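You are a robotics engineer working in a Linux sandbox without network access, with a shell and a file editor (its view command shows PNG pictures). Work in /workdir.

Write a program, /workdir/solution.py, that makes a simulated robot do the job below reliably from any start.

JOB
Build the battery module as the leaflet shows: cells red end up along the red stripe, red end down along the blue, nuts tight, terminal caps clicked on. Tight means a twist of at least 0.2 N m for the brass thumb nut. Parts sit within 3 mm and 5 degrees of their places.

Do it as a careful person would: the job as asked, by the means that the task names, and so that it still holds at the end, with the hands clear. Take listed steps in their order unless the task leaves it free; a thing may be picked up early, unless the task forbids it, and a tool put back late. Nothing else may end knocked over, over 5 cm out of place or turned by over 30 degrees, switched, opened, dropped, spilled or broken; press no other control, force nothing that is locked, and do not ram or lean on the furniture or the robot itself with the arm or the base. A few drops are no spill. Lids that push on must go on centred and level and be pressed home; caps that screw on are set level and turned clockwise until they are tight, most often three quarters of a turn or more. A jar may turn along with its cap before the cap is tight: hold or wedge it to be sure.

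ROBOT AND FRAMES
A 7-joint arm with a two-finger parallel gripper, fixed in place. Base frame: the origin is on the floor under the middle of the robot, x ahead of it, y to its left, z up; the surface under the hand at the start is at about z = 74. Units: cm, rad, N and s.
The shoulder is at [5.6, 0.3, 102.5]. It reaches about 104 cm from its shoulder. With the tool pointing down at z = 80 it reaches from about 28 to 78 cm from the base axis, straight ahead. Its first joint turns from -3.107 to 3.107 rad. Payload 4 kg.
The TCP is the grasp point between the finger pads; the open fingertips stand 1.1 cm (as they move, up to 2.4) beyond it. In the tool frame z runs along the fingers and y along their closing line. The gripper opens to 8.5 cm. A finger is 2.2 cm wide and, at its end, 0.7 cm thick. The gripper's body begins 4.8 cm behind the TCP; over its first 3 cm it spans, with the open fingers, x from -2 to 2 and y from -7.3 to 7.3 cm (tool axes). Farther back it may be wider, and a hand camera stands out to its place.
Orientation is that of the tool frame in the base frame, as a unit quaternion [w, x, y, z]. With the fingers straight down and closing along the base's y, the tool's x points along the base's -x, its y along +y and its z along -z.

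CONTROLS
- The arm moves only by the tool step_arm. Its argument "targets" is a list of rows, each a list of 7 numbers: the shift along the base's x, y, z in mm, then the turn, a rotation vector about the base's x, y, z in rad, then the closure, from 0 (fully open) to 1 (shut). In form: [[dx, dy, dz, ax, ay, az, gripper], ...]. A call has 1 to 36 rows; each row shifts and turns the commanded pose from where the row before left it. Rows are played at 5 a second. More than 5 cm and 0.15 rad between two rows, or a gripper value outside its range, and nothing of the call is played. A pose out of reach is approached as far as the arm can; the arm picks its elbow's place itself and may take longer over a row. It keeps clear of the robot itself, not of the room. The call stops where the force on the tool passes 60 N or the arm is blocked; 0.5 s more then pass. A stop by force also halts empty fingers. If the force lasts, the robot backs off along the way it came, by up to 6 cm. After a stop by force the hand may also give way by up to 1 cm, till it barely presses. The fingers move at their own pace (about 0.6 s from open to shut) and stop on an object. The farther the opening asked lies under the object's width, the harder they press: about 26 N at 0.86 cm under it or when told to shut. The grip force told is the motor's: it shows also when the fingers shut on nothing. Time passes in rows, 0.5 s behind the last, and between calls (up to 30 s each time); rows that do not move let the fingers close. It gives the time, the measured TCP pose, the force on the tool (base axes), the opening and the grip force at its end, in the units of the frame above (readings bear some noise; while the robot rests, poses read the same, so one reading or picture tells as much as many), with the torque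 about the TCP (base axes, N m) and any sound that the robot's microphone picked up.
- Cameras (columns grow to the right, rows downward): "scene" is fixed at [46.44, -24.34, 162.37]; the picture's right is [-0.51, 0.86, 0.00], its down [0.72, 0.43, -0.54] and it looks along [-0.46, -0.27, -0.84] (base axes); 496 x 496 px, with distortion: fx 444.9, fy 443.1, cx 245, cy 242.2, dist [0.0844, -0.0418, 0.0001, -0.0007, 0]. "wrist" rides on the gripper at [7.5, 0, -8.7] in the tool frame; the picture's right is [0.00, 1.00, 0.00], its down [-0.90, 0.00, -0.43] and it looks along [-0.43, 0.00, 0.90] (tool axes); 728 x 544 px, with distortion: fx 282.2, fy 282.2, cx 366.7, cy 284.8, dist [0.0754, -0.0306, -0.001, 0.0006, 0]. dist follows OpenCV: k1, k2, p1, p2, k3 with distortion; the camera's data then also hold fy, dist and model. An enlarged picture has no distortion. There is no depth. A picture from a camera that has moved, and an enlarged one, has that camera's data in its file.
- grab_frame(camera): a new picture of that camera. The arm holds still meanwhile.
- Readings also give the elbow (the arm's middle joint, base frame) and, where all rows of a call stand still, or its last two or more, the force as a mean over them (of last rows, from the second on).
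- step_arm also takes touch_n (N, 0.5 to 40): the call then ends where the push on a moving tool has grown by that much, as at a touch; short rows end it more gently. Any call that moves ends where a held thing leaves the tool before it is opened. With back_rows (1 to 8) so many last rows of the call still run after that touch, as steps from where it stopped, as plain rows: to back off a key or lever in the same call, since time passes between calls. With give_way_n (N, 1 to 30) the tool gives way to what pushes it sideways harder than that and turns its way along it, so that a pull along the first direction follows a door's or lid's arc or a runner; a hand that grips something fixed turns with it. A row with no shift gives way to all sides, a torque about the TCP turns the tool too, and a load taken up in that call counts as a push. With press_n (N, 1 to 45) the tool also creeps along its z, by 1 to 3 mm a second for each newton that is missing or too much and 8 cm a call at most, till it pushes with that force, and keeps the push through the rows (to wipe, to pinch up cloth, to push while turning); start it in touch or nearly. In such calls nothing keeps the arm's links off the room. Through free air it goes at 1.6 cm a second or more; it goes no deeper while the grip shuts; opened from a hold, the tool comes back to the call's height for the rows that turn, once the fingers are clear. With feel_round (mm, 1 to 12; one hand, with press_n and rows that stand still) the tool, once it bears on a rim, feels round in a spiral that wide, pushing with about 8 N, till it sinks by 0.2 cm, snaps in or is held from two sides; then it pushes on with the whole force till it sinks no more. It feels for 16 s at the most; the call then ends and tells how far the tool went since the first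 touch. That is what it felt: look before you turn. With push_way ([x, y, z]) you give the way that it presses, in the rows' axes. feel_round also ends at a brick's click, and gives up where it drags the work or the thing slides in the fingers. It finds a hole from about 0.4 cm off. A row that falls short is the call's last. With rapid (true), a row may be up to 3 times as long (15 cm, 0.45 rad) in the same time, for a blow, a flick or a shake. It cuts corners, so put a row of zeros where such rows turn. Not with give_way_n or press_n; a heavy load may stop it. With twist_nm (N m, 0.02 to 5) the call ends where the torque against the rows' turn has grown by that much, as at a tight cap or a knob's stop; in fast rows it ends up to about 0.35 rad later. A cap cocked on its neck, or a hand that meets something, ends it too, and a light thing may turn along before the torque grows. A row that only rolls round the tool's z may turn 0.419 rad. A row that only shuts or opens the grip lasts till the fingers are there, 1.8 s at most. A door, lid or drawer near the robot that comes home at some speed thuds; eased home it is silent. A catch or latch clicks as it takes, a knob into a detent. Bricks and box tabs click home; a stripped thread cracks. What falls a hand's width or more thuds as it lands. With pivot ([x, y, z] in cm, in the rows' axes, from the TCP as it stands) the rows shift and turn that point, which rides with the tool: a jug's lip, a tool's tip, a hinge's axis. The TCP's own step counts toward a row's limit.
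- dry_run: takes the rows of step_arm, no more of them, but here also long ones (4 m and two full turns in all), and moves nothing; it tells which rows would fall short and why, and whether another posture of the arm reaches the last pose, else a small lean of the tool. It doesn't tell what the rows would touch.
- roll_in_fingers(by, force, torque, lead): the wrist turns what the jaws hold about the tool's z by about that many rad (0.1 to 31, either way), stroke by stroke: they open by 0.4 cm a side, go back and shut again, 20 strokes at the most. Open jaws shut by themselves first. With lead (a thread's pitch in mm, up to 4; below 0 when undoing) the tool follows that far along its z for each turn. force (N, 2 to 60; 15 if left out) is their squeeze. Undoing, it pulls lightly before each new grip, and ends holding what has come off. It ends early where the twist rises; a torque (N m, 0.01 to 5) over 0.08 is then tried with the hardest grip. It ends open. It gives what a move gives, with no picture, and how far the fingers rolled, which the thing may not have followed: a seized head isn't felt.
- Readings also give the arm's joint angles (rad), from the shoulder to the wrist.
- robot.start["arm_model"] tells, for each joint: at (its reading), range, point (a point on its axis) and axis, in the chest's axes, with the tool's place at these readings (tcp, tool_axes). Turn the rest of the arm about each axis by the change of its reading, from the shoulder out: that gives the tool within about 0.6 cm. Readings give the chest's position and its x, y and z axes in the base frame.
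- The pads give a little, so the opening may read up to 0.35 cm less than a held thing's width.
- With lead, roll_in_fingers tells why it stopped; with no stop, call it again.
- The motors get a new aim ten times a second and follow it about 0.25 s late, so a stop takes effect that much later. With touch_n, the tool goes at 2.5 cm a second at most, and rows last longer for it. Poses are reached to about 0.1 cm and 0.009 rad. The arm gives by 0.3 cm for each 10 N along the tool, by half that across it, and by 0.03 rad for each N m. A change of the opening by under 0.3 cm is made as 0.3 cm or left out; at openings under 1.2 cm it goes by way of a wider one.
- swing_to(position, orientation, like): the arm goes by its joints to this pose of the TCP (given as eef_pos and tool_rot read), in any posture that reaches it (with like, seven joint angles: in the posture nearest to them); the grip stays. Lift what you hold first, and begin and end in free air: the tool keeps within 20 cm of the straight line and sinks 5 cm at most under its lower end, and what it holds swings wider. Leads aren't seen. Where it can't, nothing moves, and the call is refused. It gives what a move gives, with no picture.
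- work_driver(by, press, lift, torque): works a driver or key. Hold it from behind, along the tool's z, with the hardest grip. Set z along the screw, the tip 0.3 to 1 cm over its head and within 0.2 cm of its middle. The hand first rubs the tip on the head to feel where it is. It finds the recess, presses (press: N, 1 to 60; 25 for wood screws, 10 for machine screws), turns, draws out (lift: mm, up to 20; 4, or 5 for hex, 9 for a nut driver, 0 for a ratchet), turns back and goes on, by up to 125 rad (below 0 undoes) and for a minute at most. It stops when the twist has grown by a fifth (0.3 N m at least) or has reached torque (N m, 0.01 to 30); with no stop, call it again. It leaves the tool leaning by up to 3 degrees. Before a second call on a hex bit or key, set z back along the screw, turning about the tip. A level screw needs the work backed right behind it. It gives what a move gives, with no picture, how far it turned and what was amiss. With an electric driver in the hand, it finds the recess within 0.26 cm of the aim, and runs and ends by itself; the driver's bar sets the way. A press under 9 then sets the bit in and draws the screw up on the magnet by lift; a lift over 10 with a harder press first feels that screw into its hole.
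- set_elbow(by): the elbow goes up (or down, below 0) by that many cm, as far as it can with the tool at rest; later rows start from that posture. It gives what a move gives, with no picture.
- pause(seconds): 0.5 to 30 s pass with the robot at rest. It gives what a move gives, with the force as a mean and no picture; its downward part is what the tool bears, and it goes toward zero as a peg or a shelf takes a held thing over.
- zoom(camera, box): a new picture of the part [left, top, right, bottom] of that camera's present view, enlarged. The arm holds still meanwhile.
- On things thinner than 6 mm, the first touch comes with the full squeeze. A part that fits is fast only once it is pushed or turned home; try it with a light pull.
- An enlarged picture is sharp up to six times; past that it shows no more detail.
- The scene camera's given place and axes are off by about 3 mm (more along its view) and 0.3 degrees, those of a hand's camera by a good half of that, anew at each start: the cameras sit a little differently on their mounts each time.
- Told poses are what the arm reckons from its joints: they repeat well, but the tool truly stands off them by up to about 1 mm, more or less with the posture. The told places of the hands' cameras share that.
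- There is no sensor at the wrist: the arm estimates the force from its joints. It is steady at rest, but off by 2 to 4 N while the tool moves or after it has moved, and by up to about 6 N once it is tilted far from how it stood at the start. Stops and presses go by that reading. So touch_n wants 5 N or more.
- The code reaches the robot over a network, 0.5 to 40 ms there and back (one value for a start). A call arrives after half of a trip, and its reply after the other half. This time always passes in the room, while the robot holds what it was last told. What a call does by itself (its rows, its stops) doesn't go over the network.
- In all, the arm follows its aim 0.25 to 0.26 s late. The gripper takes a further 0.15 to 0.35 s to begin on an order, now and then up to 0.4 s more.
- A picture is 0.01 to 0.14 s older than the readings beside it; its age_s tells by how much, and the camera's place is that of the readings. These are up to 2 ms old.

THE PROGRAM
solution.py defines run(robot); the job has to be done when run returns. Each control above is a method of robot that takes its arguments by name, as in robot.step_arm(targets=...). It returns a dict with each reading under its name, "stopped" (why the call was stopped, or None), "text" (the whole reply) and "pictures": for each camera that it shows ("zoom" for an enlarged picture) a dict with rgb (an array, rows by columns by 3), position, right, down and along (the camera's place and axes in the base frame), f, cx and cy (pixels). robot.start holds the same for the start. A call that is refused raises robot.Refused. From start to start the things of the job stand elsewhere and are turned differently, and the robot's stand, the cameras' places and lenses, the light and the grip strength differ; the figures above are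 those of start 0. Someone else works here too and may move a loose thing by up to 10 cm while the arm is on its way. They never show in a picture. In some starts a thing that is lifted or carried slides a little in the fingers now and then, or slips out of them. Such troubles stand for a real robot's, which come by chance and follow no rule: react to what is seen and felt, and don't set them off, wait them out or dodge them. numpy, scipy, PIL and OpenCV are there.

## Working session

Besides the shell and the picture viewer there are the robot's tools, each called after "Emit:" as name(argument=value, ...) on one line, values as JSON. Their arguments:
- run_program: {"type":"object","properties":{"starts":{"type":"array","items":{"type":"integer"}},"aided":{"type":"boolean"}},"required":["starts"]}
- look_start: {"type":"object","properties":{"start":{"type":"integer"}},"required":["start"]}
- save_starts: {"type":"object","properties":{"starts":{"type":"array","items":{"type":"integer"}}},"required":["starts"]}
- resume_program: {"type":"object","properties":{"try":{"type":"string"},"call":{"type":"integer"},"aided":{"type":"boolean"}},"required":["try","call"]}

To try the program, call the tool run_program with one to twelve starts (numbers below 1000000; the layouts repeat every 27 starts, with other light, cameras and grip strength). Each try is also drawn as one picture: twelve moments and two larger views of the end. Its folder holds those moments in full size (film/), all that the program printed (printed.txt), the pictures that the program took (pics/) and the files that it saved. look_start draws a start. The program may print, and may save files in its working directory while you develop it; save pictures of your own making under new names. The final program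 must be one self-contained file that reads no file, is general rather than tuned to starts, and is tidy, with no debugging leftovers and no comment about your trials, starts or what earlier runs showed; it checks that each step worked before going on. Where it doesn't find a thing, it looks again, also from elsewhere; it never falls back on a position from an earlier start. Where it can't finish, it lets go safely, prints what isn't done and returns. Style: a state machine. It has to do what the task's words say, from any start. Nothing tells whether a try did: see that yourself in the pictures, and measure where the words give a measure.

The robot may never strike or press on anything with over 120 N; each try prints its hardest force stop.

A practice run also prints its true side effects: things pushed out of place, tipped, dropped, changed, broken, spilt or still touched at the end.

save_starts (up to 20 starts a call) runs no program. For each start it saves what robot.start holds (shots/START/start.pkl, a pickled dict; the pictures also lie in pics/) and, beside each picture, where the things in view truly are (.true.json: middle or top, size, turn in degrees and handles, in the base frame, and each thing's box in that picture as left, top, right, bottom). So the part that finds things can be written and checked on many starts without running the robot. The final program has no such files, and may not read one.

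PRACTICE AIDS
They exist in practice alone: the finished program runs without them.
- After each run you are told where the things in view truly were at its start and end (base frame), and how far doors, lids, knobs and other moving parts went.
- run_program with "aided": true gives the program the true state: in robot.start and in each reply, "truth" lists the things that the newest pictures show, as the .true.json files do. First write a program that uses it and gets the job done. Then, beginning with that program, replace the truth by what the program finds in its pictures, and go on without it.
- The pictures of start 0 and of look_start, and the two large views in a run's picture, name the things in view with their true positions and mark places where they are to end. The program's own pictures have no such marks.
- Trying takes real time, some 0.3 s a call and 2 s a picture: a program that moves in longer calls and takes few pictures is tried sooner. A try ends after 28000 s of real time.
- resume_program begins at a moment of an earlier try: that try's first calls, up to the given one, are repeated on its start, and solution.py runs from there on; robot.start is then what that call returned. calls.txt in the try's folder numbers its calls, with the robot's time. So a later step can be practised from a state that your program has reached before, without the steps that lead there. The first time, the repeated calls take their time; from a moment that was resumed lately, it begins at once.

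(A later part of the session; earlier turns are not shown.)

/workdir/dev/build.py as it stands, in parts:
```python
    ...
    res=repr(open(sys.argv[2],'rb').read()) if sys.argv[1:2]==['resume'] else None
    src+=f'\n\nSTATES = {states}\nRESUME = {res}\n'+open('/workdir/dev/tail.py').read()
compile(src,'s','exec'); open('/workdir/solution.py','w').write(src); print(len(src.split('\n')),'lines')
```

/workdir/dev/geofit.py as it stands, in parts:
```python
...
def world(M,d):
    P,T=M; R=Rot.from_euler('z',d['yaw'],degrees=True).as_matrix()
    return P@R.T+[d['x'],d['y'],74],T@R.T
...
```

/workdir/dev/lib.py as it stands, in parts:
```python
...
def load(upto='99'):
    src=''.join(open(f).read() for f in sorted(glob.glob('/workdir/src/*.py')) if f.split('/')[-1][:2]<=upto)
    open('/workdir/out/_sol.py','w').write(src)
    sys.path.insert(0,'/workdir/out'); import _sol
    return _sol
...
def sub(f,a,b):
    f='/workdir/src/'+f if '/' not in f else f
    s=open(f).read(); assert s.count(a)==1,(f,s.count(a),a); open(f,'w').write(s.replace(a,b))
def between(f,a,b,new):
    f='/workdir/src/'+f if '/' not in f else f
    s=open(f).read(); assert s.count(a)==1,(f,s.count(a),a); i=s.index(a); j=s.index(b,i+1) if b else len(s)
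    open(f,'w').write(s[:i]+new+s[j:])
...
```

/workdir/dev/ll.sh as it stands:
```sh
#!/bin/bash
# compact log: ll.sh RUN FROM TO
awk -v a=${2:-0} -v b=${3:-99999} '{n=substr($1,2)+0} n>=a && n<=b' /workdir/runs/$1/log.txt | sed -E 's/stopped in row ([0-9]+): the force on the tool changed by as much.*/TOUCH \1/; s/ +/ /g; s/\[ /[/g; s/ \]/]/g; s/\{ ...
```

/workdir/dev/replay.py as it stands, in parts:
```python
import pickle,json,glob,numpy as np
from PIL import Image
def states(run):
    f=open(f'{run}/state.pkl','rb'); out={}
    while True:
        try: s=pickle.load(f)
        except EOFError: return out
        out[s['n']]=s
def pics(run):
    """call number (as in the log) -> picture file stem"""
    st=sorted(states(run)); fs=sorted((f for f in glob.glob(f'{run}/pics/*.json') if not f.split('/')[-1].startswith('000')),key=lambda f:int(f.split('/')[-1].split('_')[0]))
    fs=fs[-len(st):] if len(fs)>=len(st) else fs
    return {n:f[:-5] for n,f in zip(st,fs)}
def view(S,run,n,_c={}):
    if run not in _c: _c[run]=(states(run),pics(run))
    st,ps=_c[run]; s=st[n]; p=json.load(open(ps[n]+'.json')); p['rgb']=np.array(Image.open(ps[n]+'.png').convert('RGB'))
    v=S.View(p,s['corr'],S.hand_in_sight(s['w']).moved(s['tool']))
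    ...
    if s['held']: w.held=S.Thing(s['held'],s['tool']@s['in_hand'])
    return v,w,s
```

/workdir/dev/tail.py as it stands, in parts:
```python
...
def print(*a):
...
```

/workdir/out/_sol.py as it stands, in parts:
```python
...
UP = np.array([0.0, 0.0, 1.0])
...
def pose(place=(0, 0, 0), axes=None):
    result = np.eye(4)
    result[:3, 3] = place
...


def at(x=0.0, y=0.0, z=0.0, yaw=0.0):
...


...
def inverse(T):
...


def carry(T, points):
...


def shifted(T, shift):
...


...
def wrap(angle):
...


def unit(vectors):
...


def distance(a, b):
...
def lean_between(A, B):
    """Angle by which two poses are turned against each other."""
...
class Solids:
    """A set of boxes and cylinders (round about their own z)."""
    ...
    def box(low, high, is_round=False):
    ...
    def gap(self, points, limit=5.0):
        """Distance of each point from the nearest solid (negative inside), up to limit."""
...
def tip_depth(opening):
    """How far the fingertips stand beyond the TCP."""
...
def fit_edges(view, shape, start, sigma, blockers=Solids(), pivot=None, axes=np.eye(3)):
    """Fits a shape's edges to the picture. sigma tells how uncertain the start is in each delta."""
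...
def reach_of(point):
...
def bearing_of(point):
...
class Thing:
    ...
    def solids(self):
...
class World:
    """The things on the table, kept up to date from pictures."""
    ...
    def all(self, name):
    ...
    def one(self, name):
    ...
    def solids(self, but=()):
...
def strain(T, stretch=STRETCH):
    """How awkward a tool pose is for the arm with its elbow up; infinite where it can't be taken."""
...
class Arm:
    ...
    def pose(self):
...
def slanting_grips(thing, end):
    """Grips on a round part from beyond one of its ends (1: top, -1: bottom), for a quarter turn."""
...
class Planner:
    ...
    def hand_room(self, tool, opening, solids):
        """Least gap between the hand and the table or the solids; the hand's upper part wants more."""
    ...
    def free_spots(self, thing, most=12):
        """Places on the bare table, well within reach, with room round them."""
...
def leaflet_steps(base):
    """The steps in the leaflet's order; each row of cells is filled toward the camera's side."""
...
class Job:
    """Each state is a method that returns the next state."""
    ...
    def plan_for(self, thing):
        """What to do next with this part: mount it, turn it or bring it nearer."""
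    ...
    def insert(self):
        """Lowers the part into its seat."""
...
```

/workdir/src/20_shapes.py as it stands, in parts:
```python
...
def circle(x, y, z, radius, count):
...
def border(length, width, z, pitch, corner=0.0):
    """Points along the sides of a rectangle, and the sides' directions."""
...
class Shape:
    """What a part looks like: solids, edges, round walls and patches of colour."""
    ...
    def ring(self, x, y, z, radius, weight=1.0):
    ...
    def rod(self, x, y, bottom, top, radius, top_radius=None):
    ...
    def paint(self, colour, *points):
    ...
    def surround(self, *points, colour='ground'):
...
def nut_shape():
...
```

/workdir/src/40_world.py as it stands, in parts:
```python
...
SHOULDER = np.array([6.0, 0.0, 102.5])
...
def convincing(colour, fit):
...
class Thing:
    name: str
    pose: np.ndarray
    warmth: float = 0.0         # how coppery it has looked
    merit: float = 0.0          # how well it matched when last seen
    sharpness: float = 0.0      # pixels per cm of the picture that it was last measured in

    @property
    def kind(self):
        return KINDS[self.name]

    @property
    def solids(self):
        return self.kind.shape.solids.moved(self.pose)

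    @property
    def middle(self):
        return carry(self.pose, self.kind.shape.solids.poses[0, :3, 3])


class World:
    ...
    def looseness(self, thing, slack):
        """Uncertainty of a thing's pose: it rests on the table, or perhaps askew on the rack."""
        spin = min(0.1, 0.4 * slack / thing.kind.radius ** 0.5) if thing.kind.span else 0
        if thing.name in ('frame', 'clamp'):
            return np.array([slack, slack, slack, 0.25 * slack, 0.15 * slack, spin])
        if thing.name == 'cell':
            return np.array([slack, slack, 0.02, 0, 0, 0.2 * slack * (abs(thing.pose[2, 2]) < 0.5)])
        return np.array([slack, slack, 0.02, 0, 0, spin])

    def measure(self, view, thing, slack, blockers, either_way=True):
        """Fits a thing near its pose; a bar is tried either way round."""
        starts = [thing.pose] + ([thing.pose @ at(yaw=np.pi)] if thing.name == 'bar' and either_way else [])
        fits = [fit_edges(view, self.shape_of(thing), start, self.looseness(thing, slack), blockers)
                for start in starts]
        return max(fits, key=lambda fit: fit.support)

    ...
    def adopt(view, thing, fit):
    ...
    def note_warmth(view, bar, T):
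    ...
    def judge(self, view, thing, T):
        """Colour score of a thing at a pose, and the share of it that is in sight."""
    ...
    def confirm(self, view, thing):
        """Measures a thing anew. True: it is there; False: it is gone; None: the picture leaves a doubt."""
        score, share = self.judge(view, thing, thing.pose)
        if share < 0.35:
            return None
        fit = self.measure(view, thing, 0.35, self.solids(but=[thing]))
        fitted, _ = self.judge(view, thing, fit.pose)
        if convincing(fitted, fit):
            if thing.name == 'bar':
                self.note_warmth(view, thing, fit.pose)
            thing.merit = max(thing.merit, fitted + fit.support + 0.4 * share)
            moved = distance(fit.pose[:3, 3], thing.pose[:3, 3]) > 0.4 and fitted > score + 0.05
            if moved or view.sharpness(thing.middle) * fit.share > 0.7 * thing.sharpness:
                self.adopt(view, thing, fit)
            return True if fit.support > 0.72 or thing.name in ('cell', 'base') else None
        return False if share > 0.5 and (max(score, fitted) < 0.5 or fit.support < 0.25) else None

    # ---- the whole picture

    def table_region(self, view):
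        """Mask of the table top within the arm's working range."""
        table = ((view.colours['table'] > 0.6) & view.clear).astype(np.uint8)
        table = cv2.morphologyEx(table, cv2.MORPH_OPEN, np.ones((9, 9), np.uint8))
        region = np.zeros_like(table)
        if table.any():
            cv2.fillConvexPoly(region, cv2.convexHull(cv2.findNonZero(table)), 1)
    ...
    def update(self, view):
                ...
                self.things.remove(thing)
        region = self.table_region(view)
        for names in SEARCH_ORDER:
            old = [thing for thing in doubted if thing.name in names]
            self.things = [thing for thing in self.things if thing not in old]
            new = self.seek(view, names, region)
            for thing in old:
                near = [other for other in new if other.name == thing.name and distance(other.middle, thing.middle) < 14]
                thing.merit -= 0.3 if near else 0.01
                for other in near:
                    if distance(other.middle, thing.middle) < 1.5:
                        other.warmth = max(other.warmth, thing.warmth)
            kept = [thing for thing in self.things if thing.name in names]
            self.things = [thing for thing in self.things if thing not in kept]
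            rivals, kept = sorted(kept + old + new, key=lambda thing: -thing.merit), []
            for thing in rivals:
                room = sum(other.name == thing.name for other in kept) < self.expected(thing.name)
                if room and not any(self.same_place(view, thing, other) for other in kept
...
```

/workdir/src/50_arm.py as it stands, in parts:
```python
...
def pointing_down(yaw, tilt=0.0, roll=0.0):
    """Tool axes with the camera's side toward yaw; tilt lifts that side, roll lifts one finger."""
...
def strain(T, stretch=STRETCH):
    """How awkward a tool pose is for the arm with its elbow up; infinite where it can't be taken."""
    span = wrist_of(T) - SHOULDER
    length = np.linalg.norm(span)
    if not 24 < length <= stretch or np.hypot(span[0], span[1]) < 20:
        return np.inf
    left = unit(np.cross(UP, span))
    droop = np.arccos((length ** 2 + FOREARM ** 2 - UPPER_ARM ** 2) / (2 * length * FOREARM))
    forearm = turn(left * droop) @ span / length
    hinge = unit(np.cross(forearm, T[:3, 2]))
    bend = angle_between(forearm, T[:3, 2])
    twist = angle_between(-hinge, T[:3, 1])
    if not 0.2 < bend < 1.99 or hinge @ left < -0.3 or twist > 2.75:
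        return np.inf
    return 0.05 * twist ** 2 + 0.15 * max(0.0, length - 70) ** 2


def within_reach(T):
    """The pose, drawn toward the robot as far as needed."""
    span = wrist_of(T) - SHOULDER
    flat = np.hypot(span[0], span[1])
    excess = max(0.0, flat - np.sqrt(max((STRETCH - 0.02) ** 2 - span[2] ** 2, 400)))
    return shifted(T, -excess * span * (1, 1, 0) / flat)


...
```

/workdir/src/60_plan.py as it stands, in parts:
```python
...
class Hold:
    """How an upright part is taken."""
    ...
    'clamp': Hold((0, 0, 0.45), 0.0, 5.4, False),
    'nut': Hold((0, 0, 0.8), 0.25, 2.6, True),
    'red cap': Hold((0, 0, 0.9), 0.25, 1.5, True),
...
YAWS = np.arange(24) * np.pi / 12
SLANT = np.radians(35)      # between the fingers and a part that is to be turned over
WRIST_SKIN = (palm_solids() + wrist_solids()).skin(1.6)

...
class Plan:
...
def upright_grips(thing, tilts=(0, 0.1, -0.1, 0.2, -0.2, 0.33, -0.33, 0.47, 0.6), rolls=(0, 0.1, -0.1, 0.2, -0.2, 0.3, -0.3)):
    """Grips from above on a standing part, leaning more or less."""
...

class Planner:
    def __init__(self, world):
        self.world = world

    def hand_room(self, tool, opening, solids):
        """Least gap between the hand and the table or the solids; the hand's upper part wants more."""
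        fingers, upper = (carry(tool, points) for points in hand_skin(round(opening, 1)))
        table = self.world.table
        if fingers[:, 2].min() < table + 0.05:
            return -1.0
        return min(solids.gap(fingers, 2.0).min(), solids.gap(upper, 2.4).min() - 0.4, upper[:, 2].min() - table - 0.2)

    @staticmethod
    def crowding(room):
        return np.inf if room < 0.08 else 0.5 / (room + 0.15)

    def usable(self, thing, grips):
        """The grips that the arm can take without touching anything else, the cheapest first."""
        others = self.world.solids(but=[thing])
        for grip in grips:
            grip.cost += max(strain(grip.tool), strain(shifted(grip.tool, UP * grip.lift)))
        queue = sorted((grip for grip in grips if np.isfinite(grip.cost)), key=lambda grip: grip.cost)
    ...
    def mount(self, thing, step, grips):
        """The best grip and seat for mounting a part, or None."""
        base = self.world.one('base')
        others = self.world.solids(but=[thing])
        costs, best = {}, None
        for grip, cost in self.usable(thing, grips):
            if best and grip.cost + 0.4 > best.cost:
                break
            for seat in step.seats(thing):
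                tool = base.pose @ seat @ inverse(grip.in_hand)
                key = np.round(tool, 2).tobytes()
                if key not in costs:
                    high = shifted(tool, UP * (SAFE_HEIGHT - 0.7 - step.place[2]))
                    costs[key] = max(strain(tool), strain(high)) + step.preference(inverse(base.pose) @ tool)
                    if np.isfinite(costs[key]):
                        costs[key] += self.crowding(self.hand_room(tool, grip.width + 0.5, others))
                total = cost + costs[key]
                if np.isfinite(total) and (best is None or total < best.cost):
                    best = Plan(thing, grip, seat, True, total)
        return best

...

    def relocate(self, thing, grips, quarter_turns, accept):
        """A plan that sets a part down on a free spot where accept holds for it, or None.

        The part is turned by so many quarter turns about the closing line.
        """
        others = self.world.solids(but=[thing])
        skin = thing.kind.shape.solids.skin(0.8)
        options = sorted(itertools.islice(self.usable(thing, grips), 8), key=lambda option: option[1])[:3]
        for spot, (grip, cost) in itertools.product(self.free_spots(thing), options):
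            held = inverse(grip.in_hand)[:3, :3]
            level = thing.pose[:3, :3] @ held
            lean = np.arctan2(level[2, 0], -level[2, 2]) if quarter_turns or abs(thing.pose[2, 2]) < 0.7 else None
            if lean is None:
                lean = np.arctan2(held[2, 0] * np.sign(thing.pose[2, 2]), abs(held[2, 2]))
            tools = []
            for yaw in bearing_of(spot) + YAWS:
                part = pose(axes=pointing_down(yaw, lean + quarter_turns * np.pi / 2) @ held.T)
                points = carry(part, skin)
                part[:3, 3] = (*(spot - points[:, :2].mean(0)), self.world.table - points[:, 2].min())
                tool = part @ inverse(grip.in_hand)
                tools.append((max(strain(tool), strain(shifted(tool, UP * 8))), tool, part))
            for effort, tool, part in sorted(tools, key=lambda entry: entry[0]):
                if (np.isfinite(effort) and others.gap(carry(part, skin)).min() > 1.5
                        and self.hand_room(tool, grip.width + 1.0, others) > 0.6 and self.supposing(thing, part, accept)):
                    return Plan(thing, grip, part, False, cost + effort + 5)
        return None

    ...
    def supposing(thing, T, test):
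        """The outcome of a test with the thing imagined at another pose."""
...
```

View /workdir/out/m.png

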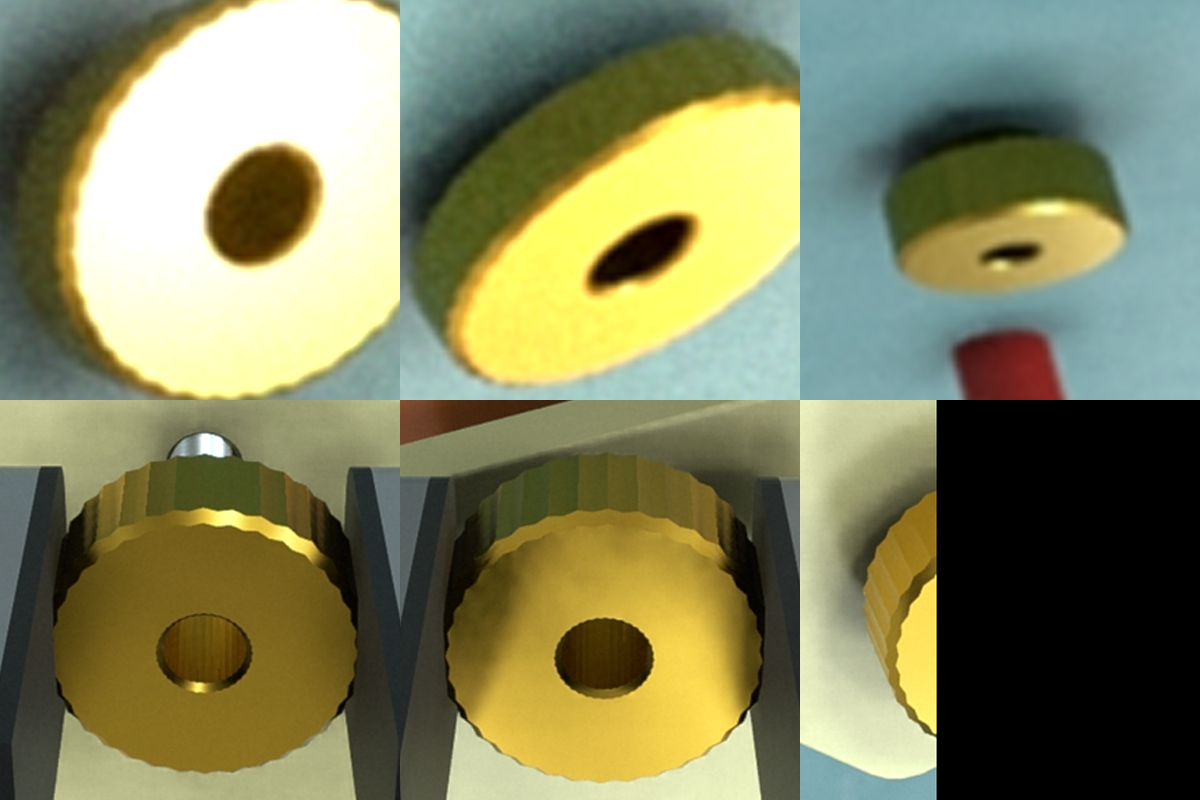

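```bash
cd /workdir; python - <<'E'
import sys; sys.path.insert(0,'dev')
from lib import *
S=load(); import replay
np.set_printoptions(precision=3,suppress=True,linewidth=150)
V=[]
for run in ('runs/011_start9','runs/011_start7'):
    first=None
    for n,s in replay.states(run).items():
        if s['held']!='nut': first=None; continue
        if first is None: first=s['in_hand']; continue
        v,w,s=replay.view(S,run,n); V.append((run,n,v,s['tool'],first))
def nut(zb,rt,zc,rs):
    sh=S.Shape(); sh.rod(0,0,zb,zc,rs); sh.ring(0,0,1.4,rt); sh.ring(0,0,1.4,.34,1.5); sh.solids+=S.Solids.box((-rt,-rt,zc),(rt,rt,1.4),True); return sh
def ev(*p):
    out=[]
    for run,n,v,tool,ih in V:
        f=S.fit_edges(v,nut(*p),tool@ih,np.array([.03,.04,.2,.004,.004,0]),axes=tool[:3,:3]); out.append([f.support,*(S.inverse(tool)@f.pose-ih)[:3,3]])
    return np.array(out)
for zb in (.2,.25,.3,.35,.4,.45,.5): print('zb',zb,ev(zb,1.22,1.3,1.28).mean(0))
for rt in (1.19,1.21,1.23,1.25): print('rt',rt,ev(.35,rt,1.3,1.28).mean(0))
for zc in (1.24,1.28,1.32,1.35): print('zc',zc,ev(.35,1.22,zc,1.28).mean(0))
for rs in (1.24,1.26,1.28,1.3): print('rs',rs,ev(.35,1.22,1.3,rs).mean(0))
print(ev(.35,1.22,1.3,1.28))
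E
```

```text
zb 0.2 [ 0.555  0.009 -0.    -0.114]
zb 0.25 [ 0.559  0.008 -0.    -0.111]
zb 0.3 [ 0.555  0.006 -0.001 -0.111]
zb 0.35 [ 0.553  0.004 -0.001 -0.109]
zb 0.4 [ 0.562 -0.004 -0.001 -0.102]
zb 0.45 [ 0.571  0.012 -0.001 -0.116]
zb 0.5 [ 0.542  0.022 -0.    -0.125]
rt 1.19 [ 0.502  0.072  0.001 -0.209]
rt 1.21 [ 0.585  0.03  -0.    -0.147]
rt 1.23 [ 0.485 -0.02  -0.002 -0.073]
rt 1.25 [ 0.485 -0.04   0.    -0.001]
zc 1.24 [ 0.511 -0.009 -0.003 -0.102]
zc 1.28 [ 0.537  0.013  0.    -0.144]
zc 1.32 [ 0.544  0.004 -0.001 -0.097]
zc 1.35 [ 0.545  0.018  0.    -0.093]
rs 1.24 [ 0.465  0.088  0.006 -0.186]
rs 1.26 [ 0.449  0.036  0.005 -0.161]
rs 1.28 [ 0.555  0.003 -0.001 -0.108]
rs 1.3 [ 0.584 -0.043  0.    -0.046]
[[ 0.55  -0.027  0.043 -0.14 ]
 [ 0.615 -0.053  0.039 -0.147]
 [ 0.523  0.023 -0.019 -0.028]
 [ 0.499 -0.016 -0.01  -0.049]
 [ 0.599  0.053  0.026 -0.083]
 [ 0.604  0.029 -0.    -0.105]
 [ 0.505  0.004 -0.033 -0.196]
 [ 0.533  0.017 -0.054 -0.121]]
```

```bash
cd /workdir; dev/ll.sh 011_start9 265 345 | grep -E "STATE choose|T10|fit" | grep -v "update" | cut -c1-130 | awk '/fit/{k=$4; if(k==last && $3==lastn) next; last=k; lastn=$3} {print}'; echo; dev/ll.sh 011_start7 255 345 | grep -E "STATE choose|T10|STATE verify" | cut -c1-130
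```

```text
[265 434s] fit 265 cell sup 0.67 sh 0.75 d [0.022 0.042 -0.111] r [0.002 -0.007 0.] at [4.511 -63.18 75.38]
[265 434s] STATE choose upper frame
[270 445s] fit 270 frame sup 0.94 sh 0.86 d [0.033 -0.005 0.04] r [0.004 -0.005 -0.] at [-27.215 -53.225 74.085]
[274 451s] fit 274 frame sup 0.90 sh 0.85 d [-0.003 -0.023 0.009] r [0.001 -0.009 0.002] at [0.319 -62.297 84.827]
[277 453s] fit 277 frame sup 0.93 sh 0.85 d [-0.001 -0.013 -0.007] r [0.001 -0.001 -0.002] at [0.287 -62.329 84.574]
[281 455s] 19r [0.006 -0.018 -3.77] T10 p [0.18, -62.38, 84.67] F [-0.5, 0.6, 3.5] w 1.79 
[285 464s] fit 285 frame sup 0.83 sh 0.94 d [-0.016 -0.013 0.081] r [-0.001 0.001 0.001] at [0.236 -62.39 81.12]
[285 464s] STATE choose copper bus bar
[290 472s] fit 290 bar sup 0.93 sh 0.87 d [0.002 0.012 0.019] r [-0. 0. 0.002] at [-1.828 -49.814 74.006]
[294 477s] fit 294 bar sup 0.84 sh 0.89 d [-0.003 -0.039 0.007] r [-0.003 0.043 -0.021] at [-0.774 -63.934 84.773]
[297 480s] fit 297 bar sup 0.82 sh 0.89 d [-0.013 -0.02 0.003] r [0.001 -0.002 0.002] at [-0.803 -63.784 82.666]
[302 483s] 6r [-0.009 0.004 -1.044] T10 p [1.16, -65.46, 84.93] F [0.2, 1.6, 2.1] w 1.18 
[306 489s] fit 306 bar sup 0.75 sh 1.00 d [-0.009 -0.015 0.08] r [-0.007 0.006 0.001] at [-0.823 -63.849 82.031]
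[306 489s] STATE choose nickel bus bar
[311 500s] fit 311 bar sup 0.83 sh 0.78 d [0.028 -0.001 0.04] r [-0. 0. -0.002] at [5.666 -34.739 74.037]
[315 510s] fit 315 bar sup 0.86 sh 0.75 d [0.013 -0.029 0.069] r [0.01 0.014 0.007] at [1.344 -61.013 84.832]
[318 513s] fit 318 bar sup 0.83 sh 0.75 d [-0.001 -0.006 0.013] r [0.004 -0.016 -0.] at [1.367 -60.939 82.78]
[320 514s] 6r [-0.015 0.021 -1.056] T10 p [-0.76, -59.34, 84.98] F [-0.6, 2.7, 3.7] w 1.22 
[324 520s] fit 324 bar sup 0.92 sh 0.96 d [0.042 -0.005 0.033] r [-0.004 0.003 0.004] at [1.345 -60.958 82.006]
[324 520s] STATE choose clamp plate
[329 529s] fit 329 clamp sup 0.96 sh 1.00 d [0.035 0.023 0.015] r [-0.007 -0. 0.001] at [-21.575 -70.469 75.223]
[333 538s] fit 333 clamp sup 0.83 sh 1.00 d [0.055 0.012 0.038] r [-0.047 0.006 0.009] at [0.331 -62.447 84.92]
[336 540s] fit 336 clamp sup 0.90 sh 0.98 d [0.03 -0.047 -0.032] r [-0.034 -0.005 0.001] at [0.248 -62.422 85.114]
[338 541s] fit 338 clamp sup 0.91 sh 1.00 d [-0.02 0.021 0.007] r [-0.014 -0.003 -0.] at [0.199 -62.364 85.151]
[341 543s] 16r [-0.012 -0.017 -3.034] T10 p [0.03, -62.41, 84.67] F [0.7, 2.4, 3.1] w 5.43 
[345 550s] fit 345 clamp sup 0.87 sh 0.77 d [0.076 0.005 -0.022] r [0.007 0.008 -0.001] at [0.371 -62.357 82.244]
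[345 550s] STATE choose first nut

[266 426s] 6r [0.017 -0.016 -1.047] T10 p [68.39, -15.6, 84.91] F [0.2, -0.3, 3.8] w 1.2 
[269 432s] STATE verify copper bus bar
[270 432s] STATE choose nickel bus bar
[289 459s] 6r [0.023 -0.03 -1.066] T10 p [62.36, -13.73, 84.96] F [0.2, -0.4, 5.3] w 1.2 
[292 465s] STATE verify nickel bus bar
[293 465s] STATE choose clamp plate
[310 492s] 16r [0.02 0.007 -3.03] T10 p [64.78, -14.9, 84.54] F [0.3, -0.4, 2.4] w 5.41 
[313 500s] STATE verify clamp plate
[314 500s] STATE choose first nut
[339 771s] STATE verify first nut
[340 771s] STATE choose second nut
```

```bash
cd /workdir; cat >> dev/replay.py <<'E'
def job(S,snap):
    s=pickle.load(open(snap,'rb')); j=S.Job.__new__(S.Job); j.world=w=S.World(); j.planner=S.Planner(w); w.table=s['table']
    w.bare=np.unpackbits(s['bare'])[:w.bare.size].reshape(w.bare.shape)>0
    w.things=[S.Thing(**t) for t in s['things']]; w.mounted=[S.Thing(**t) for t in s['mounted']]
    j.steps=[x for x in S.leaflet_steps(w.one('base').pose) if x.label in s['left']]
    return j
E
grep -A1 -E "STATE screw" runs/011_start7/log.txt | cut -c1-150; grep -E "fit .* nut" runs/011_start7/log.txt | cut -c1-130 | head -8; grep -E "fingers rolled|^stopped" runs/011_start7/log.txt | head; grep "roll_in" runs/011_start7/log.txt | cut -c1-150 | head -5
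python - <<'E'
import sys; sys.path.insert(0,'dev')
from lib import *
between('20_shapes.py','def nut_shape','def cap_shape','''def nut_shape():
    shape = Shape()
    shape.rod(0, 0, 0.42, 1.4, 1.295, 1.225)
    shape.solids += Solids.box((-0.9, -0.9, 0), (0.9, 0.9, 1.4), True)
    shape.ring(0, 0, 1.33, 1.295, 0.4)
    shape.ring(0, 0, 1.4, 0.34, 2.0)
    shape.paint('yellow', *(circle(0, 0, z, r, 10) for z, r in ((1.4, 0.9), (0.9, 1.29), (0, 0.6))))
    shape.surround(circle(0, 0, 0.2, 1.75, 14), circle(0, 0, 1.4, 1.75, 14))
    return shape


''')
S=load(); import replay
np.set_printoptions(precision=2,suppress=True,linewidth=150)
j=replay.job(S,'runs/011_start9/snap0102.pkl'); P=j.planner
for t in j.world.all('cell'):
    if abs(t.pose[2,2])<.5:
        print(t.middle,t.pose[:3,2],S.reach_of(t.middle),S.bearing_of(t.middle))
        for g in S.slanting_grips(t,-1): print(g.tool,S.strain(g.tool),S.strain(S.shifted(g.tool,S.UP*g.lift)),P.hand_room(g.tool,3.2,j.world.solids(but=[t])))
        print(P.free_spots(t)); p=j.plan_for(t); print(p.goal,p.cost)
E
```

```text
[331 521s] STATE screw first nut
[332 521s]   10r [ 0.027 -0.016 -0.937] {'touch_n': 6} p [58.24, -17.0, 86.27] F [2.9, 0.4, 0.6] w 2.55   
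--
[356 791s] STATE screw second nut
[357 791s]   10r [ 0.001  0.008 -0.973] {'touch_n': 6} p [72.49, -12.32, 86.82] F [1.3, -0.6, 1.0] w 2.55 stopped in row 7: the force on the tool chan
[319 507s]    fit 319 nut sup 0.80 sh 1.00 d [-0.106 -0.015 -0.002] r [0. 0. 0.] at [52.015 -2.811 73.898]
[325 517s]    fit 325 nut sup 0.79 sh 1.00 d [-0.001 -0.007 -0.018] r [ 0.001 -0.019  0.   ] at [ 58.132 -17.082  84.856]
[325 517s]    fit 325 nut sup 0.75 sh 1.00 d [-0.306 -0.007  0.335] r [ 0.002 -0.091  0.   ] at [ 58.371 -16.809  84.506]
[328 519s]    fit 328 nut sup 0.68 sh 0.93 d [0.018 0.04  0.035] r [ 0.001 -0.023 -0.   ] at [ 58.166 -17.036  84.541]
[328 519s]    fit 328 nut sup 0.54 sh 0.96 d [-0.058  0.04   0.133] r [-0.011  0.035  0.   ] at [ 58.179 -17.007  84.444]
[330 520s]    fit 330 nut sup 0.68 sh 1.00 d [-0.003 -0.029 -0.052] r [-0.003  0.001  0.   ] at [ 58.191 -17.183  84.655]
[330 520s]    fit 330 nut sup 0.67 sh 1.00 d [-0.006 -0.029 -0.047] r [-0.005  0.    -0.   ] at [ 58.193 -17.179  84.651]
[340 771s]    fit 340 nut sup 0.91 sh 0.91 d [ 0.005  0.004 -0.113] r [ 0.013  0.    -0.   ] at [ 58.158 -17.112  82.963]
fingers rolled: 13.963
fingers rolled: 15.708
fingers rolled: 15.708
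fingers rolled: 4.067
stopped: the twist at the wrist rose to the torque asked for
fingers rolled: 16.057
fingers rolled: 15.708
fingers rolled: 12.566
fingers rolled: 12.566
stopped: the grip shut on nothing
[333 523s]   roll_in_fingers {'by': 31, 'force': 15, 'torque': 0.32, 'lead': 1.0} p [58.19, -17.07, 86.0] F [1.9, 0.0, -1.2] w 3.89   time_s: 584.4
[334 584s]   roll_in_fingers {'by': 31, 'force': 15, 'torque': 0.32, 'lead': 1.0} p [58.11, -17.08, 85.73] F [0.5, -0.5, -0.9] w 3.75   time_s: 656.6
[335 657s]   roll_in_fingers {'by': 31, 'force': 15, 'torque': 0.32, 'lead': 1.0} p [58.09, -17.1, 85.52] F [1.0, -0.5, 0.5] w 3.75   time_s: 728.6
[336 729s]   roll_in_fingers {'by': 31, 'force': 15, 'torque': 0.32, 'lead': 1.0} p [58.04, -17.05, 85.52] F [2.2, -0.5, -0.1] w 3.8 the twist at the 
[358 793s]   roll_in_fingers {'by': 31, 'force': 15, 'torque': 0.32, 'lead': 1.0} p [72.34, -12.03, 86.97] F [1.0, -0.4, 0.0] w 3.84   time_s: 855.6
[ 27.9  -41.93  74.87] [ 0.98  0.22 -0.  ] 47.301342846915766 -1.08954557333553
[[  0.56   0.22   0.8   25.71]
 [  0.13  -0.98   0.18 -42.42]
 [  0.82   0.    -0.57  76.43]
 [  0.     0.     0.     1.  ]] 0.37497319345787267 0.3426325144881846 1.6267243318741322
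[array([ 23., -41.]), array([ 21., -34.]), array([ 28., -44.]), array([ 38., -55.]), array([ 19., -44.]), array([ 44., -51.]), array([ 46., -45.]), array([ 27., -38.]), array([ 18., -39.]), array([ 24., -47.]), array([ 32., -47.]), array([ 35., -51.])]
[[  0.13  -0.99  -0.    23.  ]
 [ -0.99  -0.13   0.   -41.  ]
 [ -0.     0.    -1.    80.5 ]
 [  0.     0.     0.     1.  ]] 5.657792997649381
```

```bash
cd /workdir; dev/ll.sh 011_start9 102 113 | cut -c1-140; python - <<'E'
import sys; sys.path.insert(0,'dev')
from lib import *
S=load(); import replay
np.set_printoptions(precision=2,suppress=True,linewidth=150)
j=replay.job(S,'runs/011_start9/snap0102.pkl'); P=j.planner
for n in (105,107,110):
    v,w,s=replay.view(S,'runs/011_start9',n); j.world.things=w.things
    for t in j.world.all('cell'):
        if abs(t.pose[2,2])<.5:
            print(n,t.middle,t.pose[:3,2],s['tool'][:3,2])
            for g in S.slanting_grips(t,-1): print(S.strain(g.tool),S.strain(S.shifted(g.tool,S.UP*g.lift)),P.hand_room(g.tool,3.2,j.world.solids(but=[t])))
            p=j.plan_for(t); print(p.goal[2],p.cost)
E
```

```text
[102 157s] update 102 1.3s gone ['leaflet[9.2 -83.5]'] new ['leaflet[7.7 -84.7]', 'black cap[-28.8 -41.4]'] missing {}
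[102 157s] STATE choose cell 4 on the blue side
[102 157s] STATE take cell 4 on the blue side
[103 157s] 36r [-3.444 -0.769 -0.673] p [26.74, -42.24, 84.15] F [2.0, 0.3, -0.3] w 8.51 
[104 166s] 14r [-1.045 -0.179 -0.205] p [25.63, -42.43, 83.95] F [0.5, 3.3, 0.6] w 8.51 
[105 170s] update 105 0.8s
[105 170s] STATE take cell 4 on the blue side
[106 170s] 10r [2.371 1.014 1.012] p [27.99, -41.47, 84.95] F [0.8, 1.3, -1.4] w 8.51 
[107 173s] update 107 1.0s gone ['bar[-2. -49.8]'] new [] missing {'bar': 1}
[107 173s] STATE take cell 4 on the blue side
[108 173s] 4r [0.025 0.029 -3.879] p [28.13, -41.42, 81.01] F [1.0, 1.0, -0.1] w 3.23 
[109 176s] 9r [-0.045 0.004 -4.473] T9 p [28.02, -41.34, 76.5] F [1.1, 0.8, 0.9] w 3.23 
[110 178s] fit 110 cell sup 0.89 sh 1.00 d [-0.113 -0.069 0.006] r [-0. 0. -0.006] at [24.756 -42.196 74.876]
[111 178s] 1r [-0.109 -0.088 0.] p [27.82, -41.42, 76.46] F [-0.1, 0.2, -0.4] w 3.23 
[112 179s] 1r [0.055 -0.04 0.052] p [27.95, -41.49, 76.61] F [1.0, 1.0, 0.2] w 3.23 
[113 180s] 2r [0. 0. 0.] p [27.95, -41.49, 76.61] F [2.0, 0.1, 0.3] w 1.79 
105 [ 27.9  -41.93  74.87] [ 0.98  0.22 -0.  ] [ 0.8   0.17 -0.57]
0.37497319345787267 0.3426325144881846 1.6267243318741322
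[-0.   0.  -1.  80.5] 5.657792997649381
107 [ 28.04 -41.41  74.87] [ 0.98  0.22 -0.  ] [ 0.  0. -1.]
inf 0.34567104986495806 1.6241296502558413
[ 0.87 -0.5  -0.   74.88] 5.440881173963201
110 [ 28.04 -41.41  74.87] [ 0.98  0.22 -0.  ] [-0. -0. -1.]
inf 0.34567104986495806 1.6241296502558413
[ 0.87 -0.5  -0.   74.88] 5.440881173963201
```

```bash
cd /workdir; python - <<'E'
import sys; sys.path.insert(0,'dev')
from lib import *
# ---- arm
between('50_arm.py',"    if not 0.2 < bend < 1.99","def within_reach",'''    margins = np.array([bend - 0.2, 1.99 - bend, hinge @ left + 0.3, 2.75 - twist])
    if margins.min() < 0:
        return np.inf
    return 0.05 * twist ** 2 + 0.15 * max(0.0, length - 70) ** 2 + 20 * (np.maximum(0.2 - margins, 0) ** 2).sum()


''')
# ---- world
f='40_world.py'
sub(f,"""    sharpness: float = 0.0      # pixels per cm of the picture that it was last measured in
""","""    sharpness: float = 0.0      # pixels per cm of the picture that it was last measured in
    showing: float = 0.0        # how well it matches in the newest picture
""")
between(f,"        if thing.name == 'cell':\n            return np.array([slack, slack, 0.02","    def measure(",'''        if thing.name == 'cell':
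            spin = 0.2 * slack * (abs(thing.pose[2, 2]) < 0.5)
        return np.array([slack, slack, 0, 0, 0, spin])

''')
between(f,"        score, share = self.judge(view, thing, thing.pose)\n        if share < 0.35","    # ---- the whole picture",'''        score, share = self.judge(view, thing, thing.pose)
        thing.showing = 0.0
        if share < 0.35:
            return None
        fit = self.measure(view, thing, 0.35, self.solids(but=[thing]))
        fitted, _ = self.judge(view, thing, fit.pose)
        sharpness = view.sharpness(thing.middle) * fit.share
        if convincing(fitted, fit):
            if thing.name == 'bar':
                self.note_warmth(view, thing, fit.pose)
            thing.showing = fitted + fit.support + 0.4 * share
            thing.merit = max(thing.merit, thing.showing)
            moved = distance(fit.pose[:3, 3], thing.pose[:3, 3]) > 0.4 and fitted > score + 0.05
            if moved or sharpness > 0.7 * thing.sharpness:
                self.adopt(view, thing, fit)
            return True if fit.support > 0.72 or thing.name in ('cell', 'base') else None
        colour, telling = max(score, fitted), sharpness > min(10.0, 0.7 * thing.sharpness)
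        gone = colour < 0.3 or (telling and fit.support < 0.7 and (colour < 0.5 or fit.support < 0.25))
        return False if share > 0.5 and gone else None

''')
sub(f,"                thing.merit -= 0.3 if near else 0.01\n","                thing.merit -= 0.3 if any(other.merit > thing.showing + 0.1 for other in near) else 0.01\n")
# ---- planner
f='60_plan.py'
between(f,"    def relocate(self","    @staticmethod\n    def supposing",'''    def ease(self, thing, grips):
        """Cost of the best of these grips; infinite if none can be taken."""
        return next((cost for _, cost in self.usable(thing, grips)), np.inf)

    def placing(self, thing, grip, attitude, follow_up):
        """The best plan for setting down a part that is held with this grip, or None.

        attitude is 1 for upright, -1 for upside down and 0 for lying. follow_up gives
        the cost of going on with the part from the place that it is imagined at.
        """
        others = self.world.solids(but=[thing])
        skin = thing.kind.shape.solids.skin(0.8)
        slope = np.arctan2(grip.in_hand[0, 2], grip.in_hand[2, 2])
        tilt = min((wrap(side * np.arccos(-attitude) - slope) for side in (1, -1)), key=abs)
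        plans = []
        for spot in self.free_spots(thing):
            options = []
            for yaw in bearing_of(spot) + YAWS:
                part = pose(axes=pointing_down(yaw, tilt) @ grip.in_hand[:3, :3])
                points = carry(part, skin)
                part[:3, 3] = (*(spot - points[:, :2].mean(0)), self.world.table - points[:, 2].min())
                tool = part @ inverse(grip.in_hand)
                options.append((max(strain(tool), strain(shifted(tool, UP * 8))), tool, part))
            for effort, tool, part in sorted(options, key=lambda option: option[0]):
                if (effort < 3 and others.gap(carry(part, skin)).min() > 1.5
                        and self.hand_room(tool, grip.width + 1.0, others) > 0.6):
                    cost = effort + self.supposing(thing, part, follow_up)
                    if np.isfinite(cost):
                        plans.append(Plan(thing, grip, part, False, cost))
                    if cost < 0.7 or len(plans) >= 12:
                        return min(plans, key=lambda plan: plan.cost)
        return min(plans, key=lambda plan: plan.cost, default=None)

    def relocate(self, thing, grips, attitude, follow_up):
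        """A plan that takes a part with one of these grips and sets it down elsewhere, or None."""
        for grip, cost in sorted(itertools.islice(self.usable(thing, grips), 8), key=lambda option: option[1])[:3]:
            plan = self.placing(thing, grip, attitude, follow_up)
            if plan:
                plan.cost += cost + 5
                return plan
        return None

    def raking(self, plate):
        """Tool poses that hook the fingertips behind a far plate and draw it within reach, or None."""
        outward = plate.pose[:3, 1] * np.sign(plate.pose[:2, 1] @ (plate.pose[:2, 3] - SHOULDER[:2]))
        outward = unit(outward * (1, 1, 0))
        others = self.world.solids(but=[plate])
        for tilt in (0.3, 0.4, 0.5, 0.6, 0.7, 0.8):
            axes = pointing_down(np.arctan2(outward[1], outward[0]), tilt)
            corner = plate.pose[:3, 3] + outward * (2.7 + 0.65 * np.tan(tilt) + RAKE_GAP) + UP * 0.15
            hook = pose(corner - axes @ (-1.1, 0, tip_depth(RAKE_OPENING)), axes)
            if max(strain(hook), strain(shifted(hook, UP * 4))) > 0.5 or self.hand_room(hook, RAKE_OPENING, others) < 0.1:
                continue
            for draw in np.arange(1.0, 10.0):
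                nearer = shifted(plate.pose, -outward * draw)
                if others.gap(carry(nearer, border(17.6, 5.4, 0.6, 0.6)[0])).min() < 1.0:
                    break
                end = shifted(hook, -outward * (draw + RAKE_GAP))
                if self.supposing(plate, nearer, lambda: self.ease(plate, upright_grips(plate))) < 1.0:
                    break
            else:
                return hook, end
            return (hook, end) if draw > 1 else None
        return None

''')
between(f,"            for draw in np.arange(1.0, 10.0):","    @staticmethod\n    def supposing",'''            end = None
            for draw in np.arange(1.0, 10.0):
                nearer = shifted(plate.pose, -outward * draw)
                if others.gap(carry(nearer, border(17.6, 5.4, 0.6, 0.6)[0])).min() < 0.5:
                    break
                end = shifted(hook, -outward * (draw + RAKE_GAP))
                if self.supposing(plate, nearer, lambda: self.ease(plate, upright_grips(plate))) < 1.2:
                    break
            return None if end is None else (hook, end)
        return None

''')
sub(f,"WRIST_SKIN =","RAKE_OPENING = 6.0\nRAKE_GAP = 0.5              # between the fingers and the plate as they come down behind it\nWRIST_SKIN =")
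sub(f,"""class Planner:
    def __init__(self, world):
        self.world = world
""","""class Planner:
    def __init__(self, world, arm):
        self.world, self.arm = world, arm
""")
sub(f,"""            if best and grip.cost + 0.4 > best.cost:
                break
""","""            if best and grip.cost + 0.4 > best.cost:
                break
            cost += 0.1 * lean_between(grip.tool, self.arm.pose)
""")
sub(f,"'nut': Hold((0, 0, 0.8), 0.25, 2.6, True)","'nut': Hold((0, 0, 0.9), 0.25, 2.6, True)")
sub('dev/tail.py','Planner(w)','Planner(w, j.arm)')
sub('dev/replay.py','S.Planner(w)',"S.Planner(w,type('A',(),dict(pose=S.pose(axes=S.pointing_down(0)))))")
E
sed -n '/^class Job/,$p' src/70_job.py > out/job_old.py; cat dev/mock.py
```

```text
"""logic-only mock: exact motion, perception patched"""
import sys,os; sys.path.insert(0,'/workdir/dev')
from lib import *
import subprocess; subprocess.run(['python','/workdir/dev/build.py'],stdout=subprocess.DEVNULL)
os.makedirs('/tmp/mock',exist_ok=True); os.chdir('/tmp/mock'); sys.path.insert(0,'/workdir')
import solution as S
from scipy.spatial.transform import Rotation as Rot
s=sys.argv[1]
L=pickle.load(open(f'/workdir/runs/008_start{s}/log.pkl','rb'))
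class R:
    class Refused(Exception): pass
    def __init__(r):
        r.start=pickle.load(open(f'/workdir/shots/{s}/start.pkl','rb')); r._n=0; r.t=0; r.w=8.52
        w,x,y,z=r.start['tool_rot']; r.T=S.pose(r.start['eef_pos'],Rot.from_quat([x,y,z,w]).as_matrix()); r.k=0; r.rows=0
    def read(r,stop=None,text=''):
        r._n+=1; q=Rot.from_matrix(r.T[:3,:3]).as_quat()
        return dict(time_s=round(r.t,1),eef_pos=r.T[:3,3].round(2).tolist(),tool_rot=[q[3],*q[:3]],ft_force=[0,0,0],moment=[0,0,0],grip_width=r.w,finger_force=0,stopped=stop,text=text)
    def step_arm(r,targets,**k):
        assert 1<=len(targets)<=36
        for row in targets:
            assert np.linalg.norm(row[:3])<=50 and np.linalg.norm(row[3:6])<=.15 and 0<=row[6]<=1,row
            r.T=S.pose(r.T[:3,3]+np.array(row[:3])/10,S.turn(row[3:6])@r.T[:3,:3]); r.t+=.2
            if not np.isfinite(S.strain(r.T,73)) and r._n>2: print('  unreachable',r._n,S.arm_coordinates(r.T).round(2))
        j=S._J[0]; w=8.52*(1-targets[-1][6]); r.t+=.5
        g=j.plan.grip.width if j.plan else 6.2
        r.w=round(max(w,g-.1) if abs(w-(g-1))<.01 else w,2)
        return r.read(text='click' if k.get('touch_n',0)>20 else '')
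    def swing_to(r,position,orientation,like):
        w,x,y,z=orientation; r.T=S.pose(position,Rot.from_quat([x,y,z,w]).as_matrix()); return r.read()
    def pause(r,seconds): return r.read()
    def roll_in_fingers(r,**k):
        j=S._J[0]; r.T=S.shifted(r.T,-S.UP*j.height_left()); r.w+=.8; return r.read('the twist rose','twist tight')
    def grab_frame(r,camera): 
        r._n+=1; return dict(pictures={camera:L[1]['pic']})
    def zoom(r,camera,box):
        assert 0<=box[0]<box[2]<=728 and 0<=box[1]<box[3]<=544,box
        r._n+=1; return dict(pictures={'zoom':L[2]['pic']})
def update(W,view):
    if not W.things and not W.mounted:
        for i in (1,3): S._update(W,S.View(L[i]['pic'],hand=hand(S,L[i])))
        S._fit_edges=lambda view,shape,start,*a,**k:S.Fit(start,.9,.9)
S._QUIET[0]=1; S.World.update=update; S.World.confirm0=S.World.confirm
S.World.confirm=lambda W,v,t: True if S._J[0].world.things and S._fit_edges.__name__=='<lambda>' else W.confirm0(v,t)
S.calibrate=lambda v,f,t:(np.eye(4),f[0].pose)
r=R(); t=time.time(); S.run(r); print(s,'calls',r._n,'sim',round(r.t),'cpu',round(time.time()-t))
```

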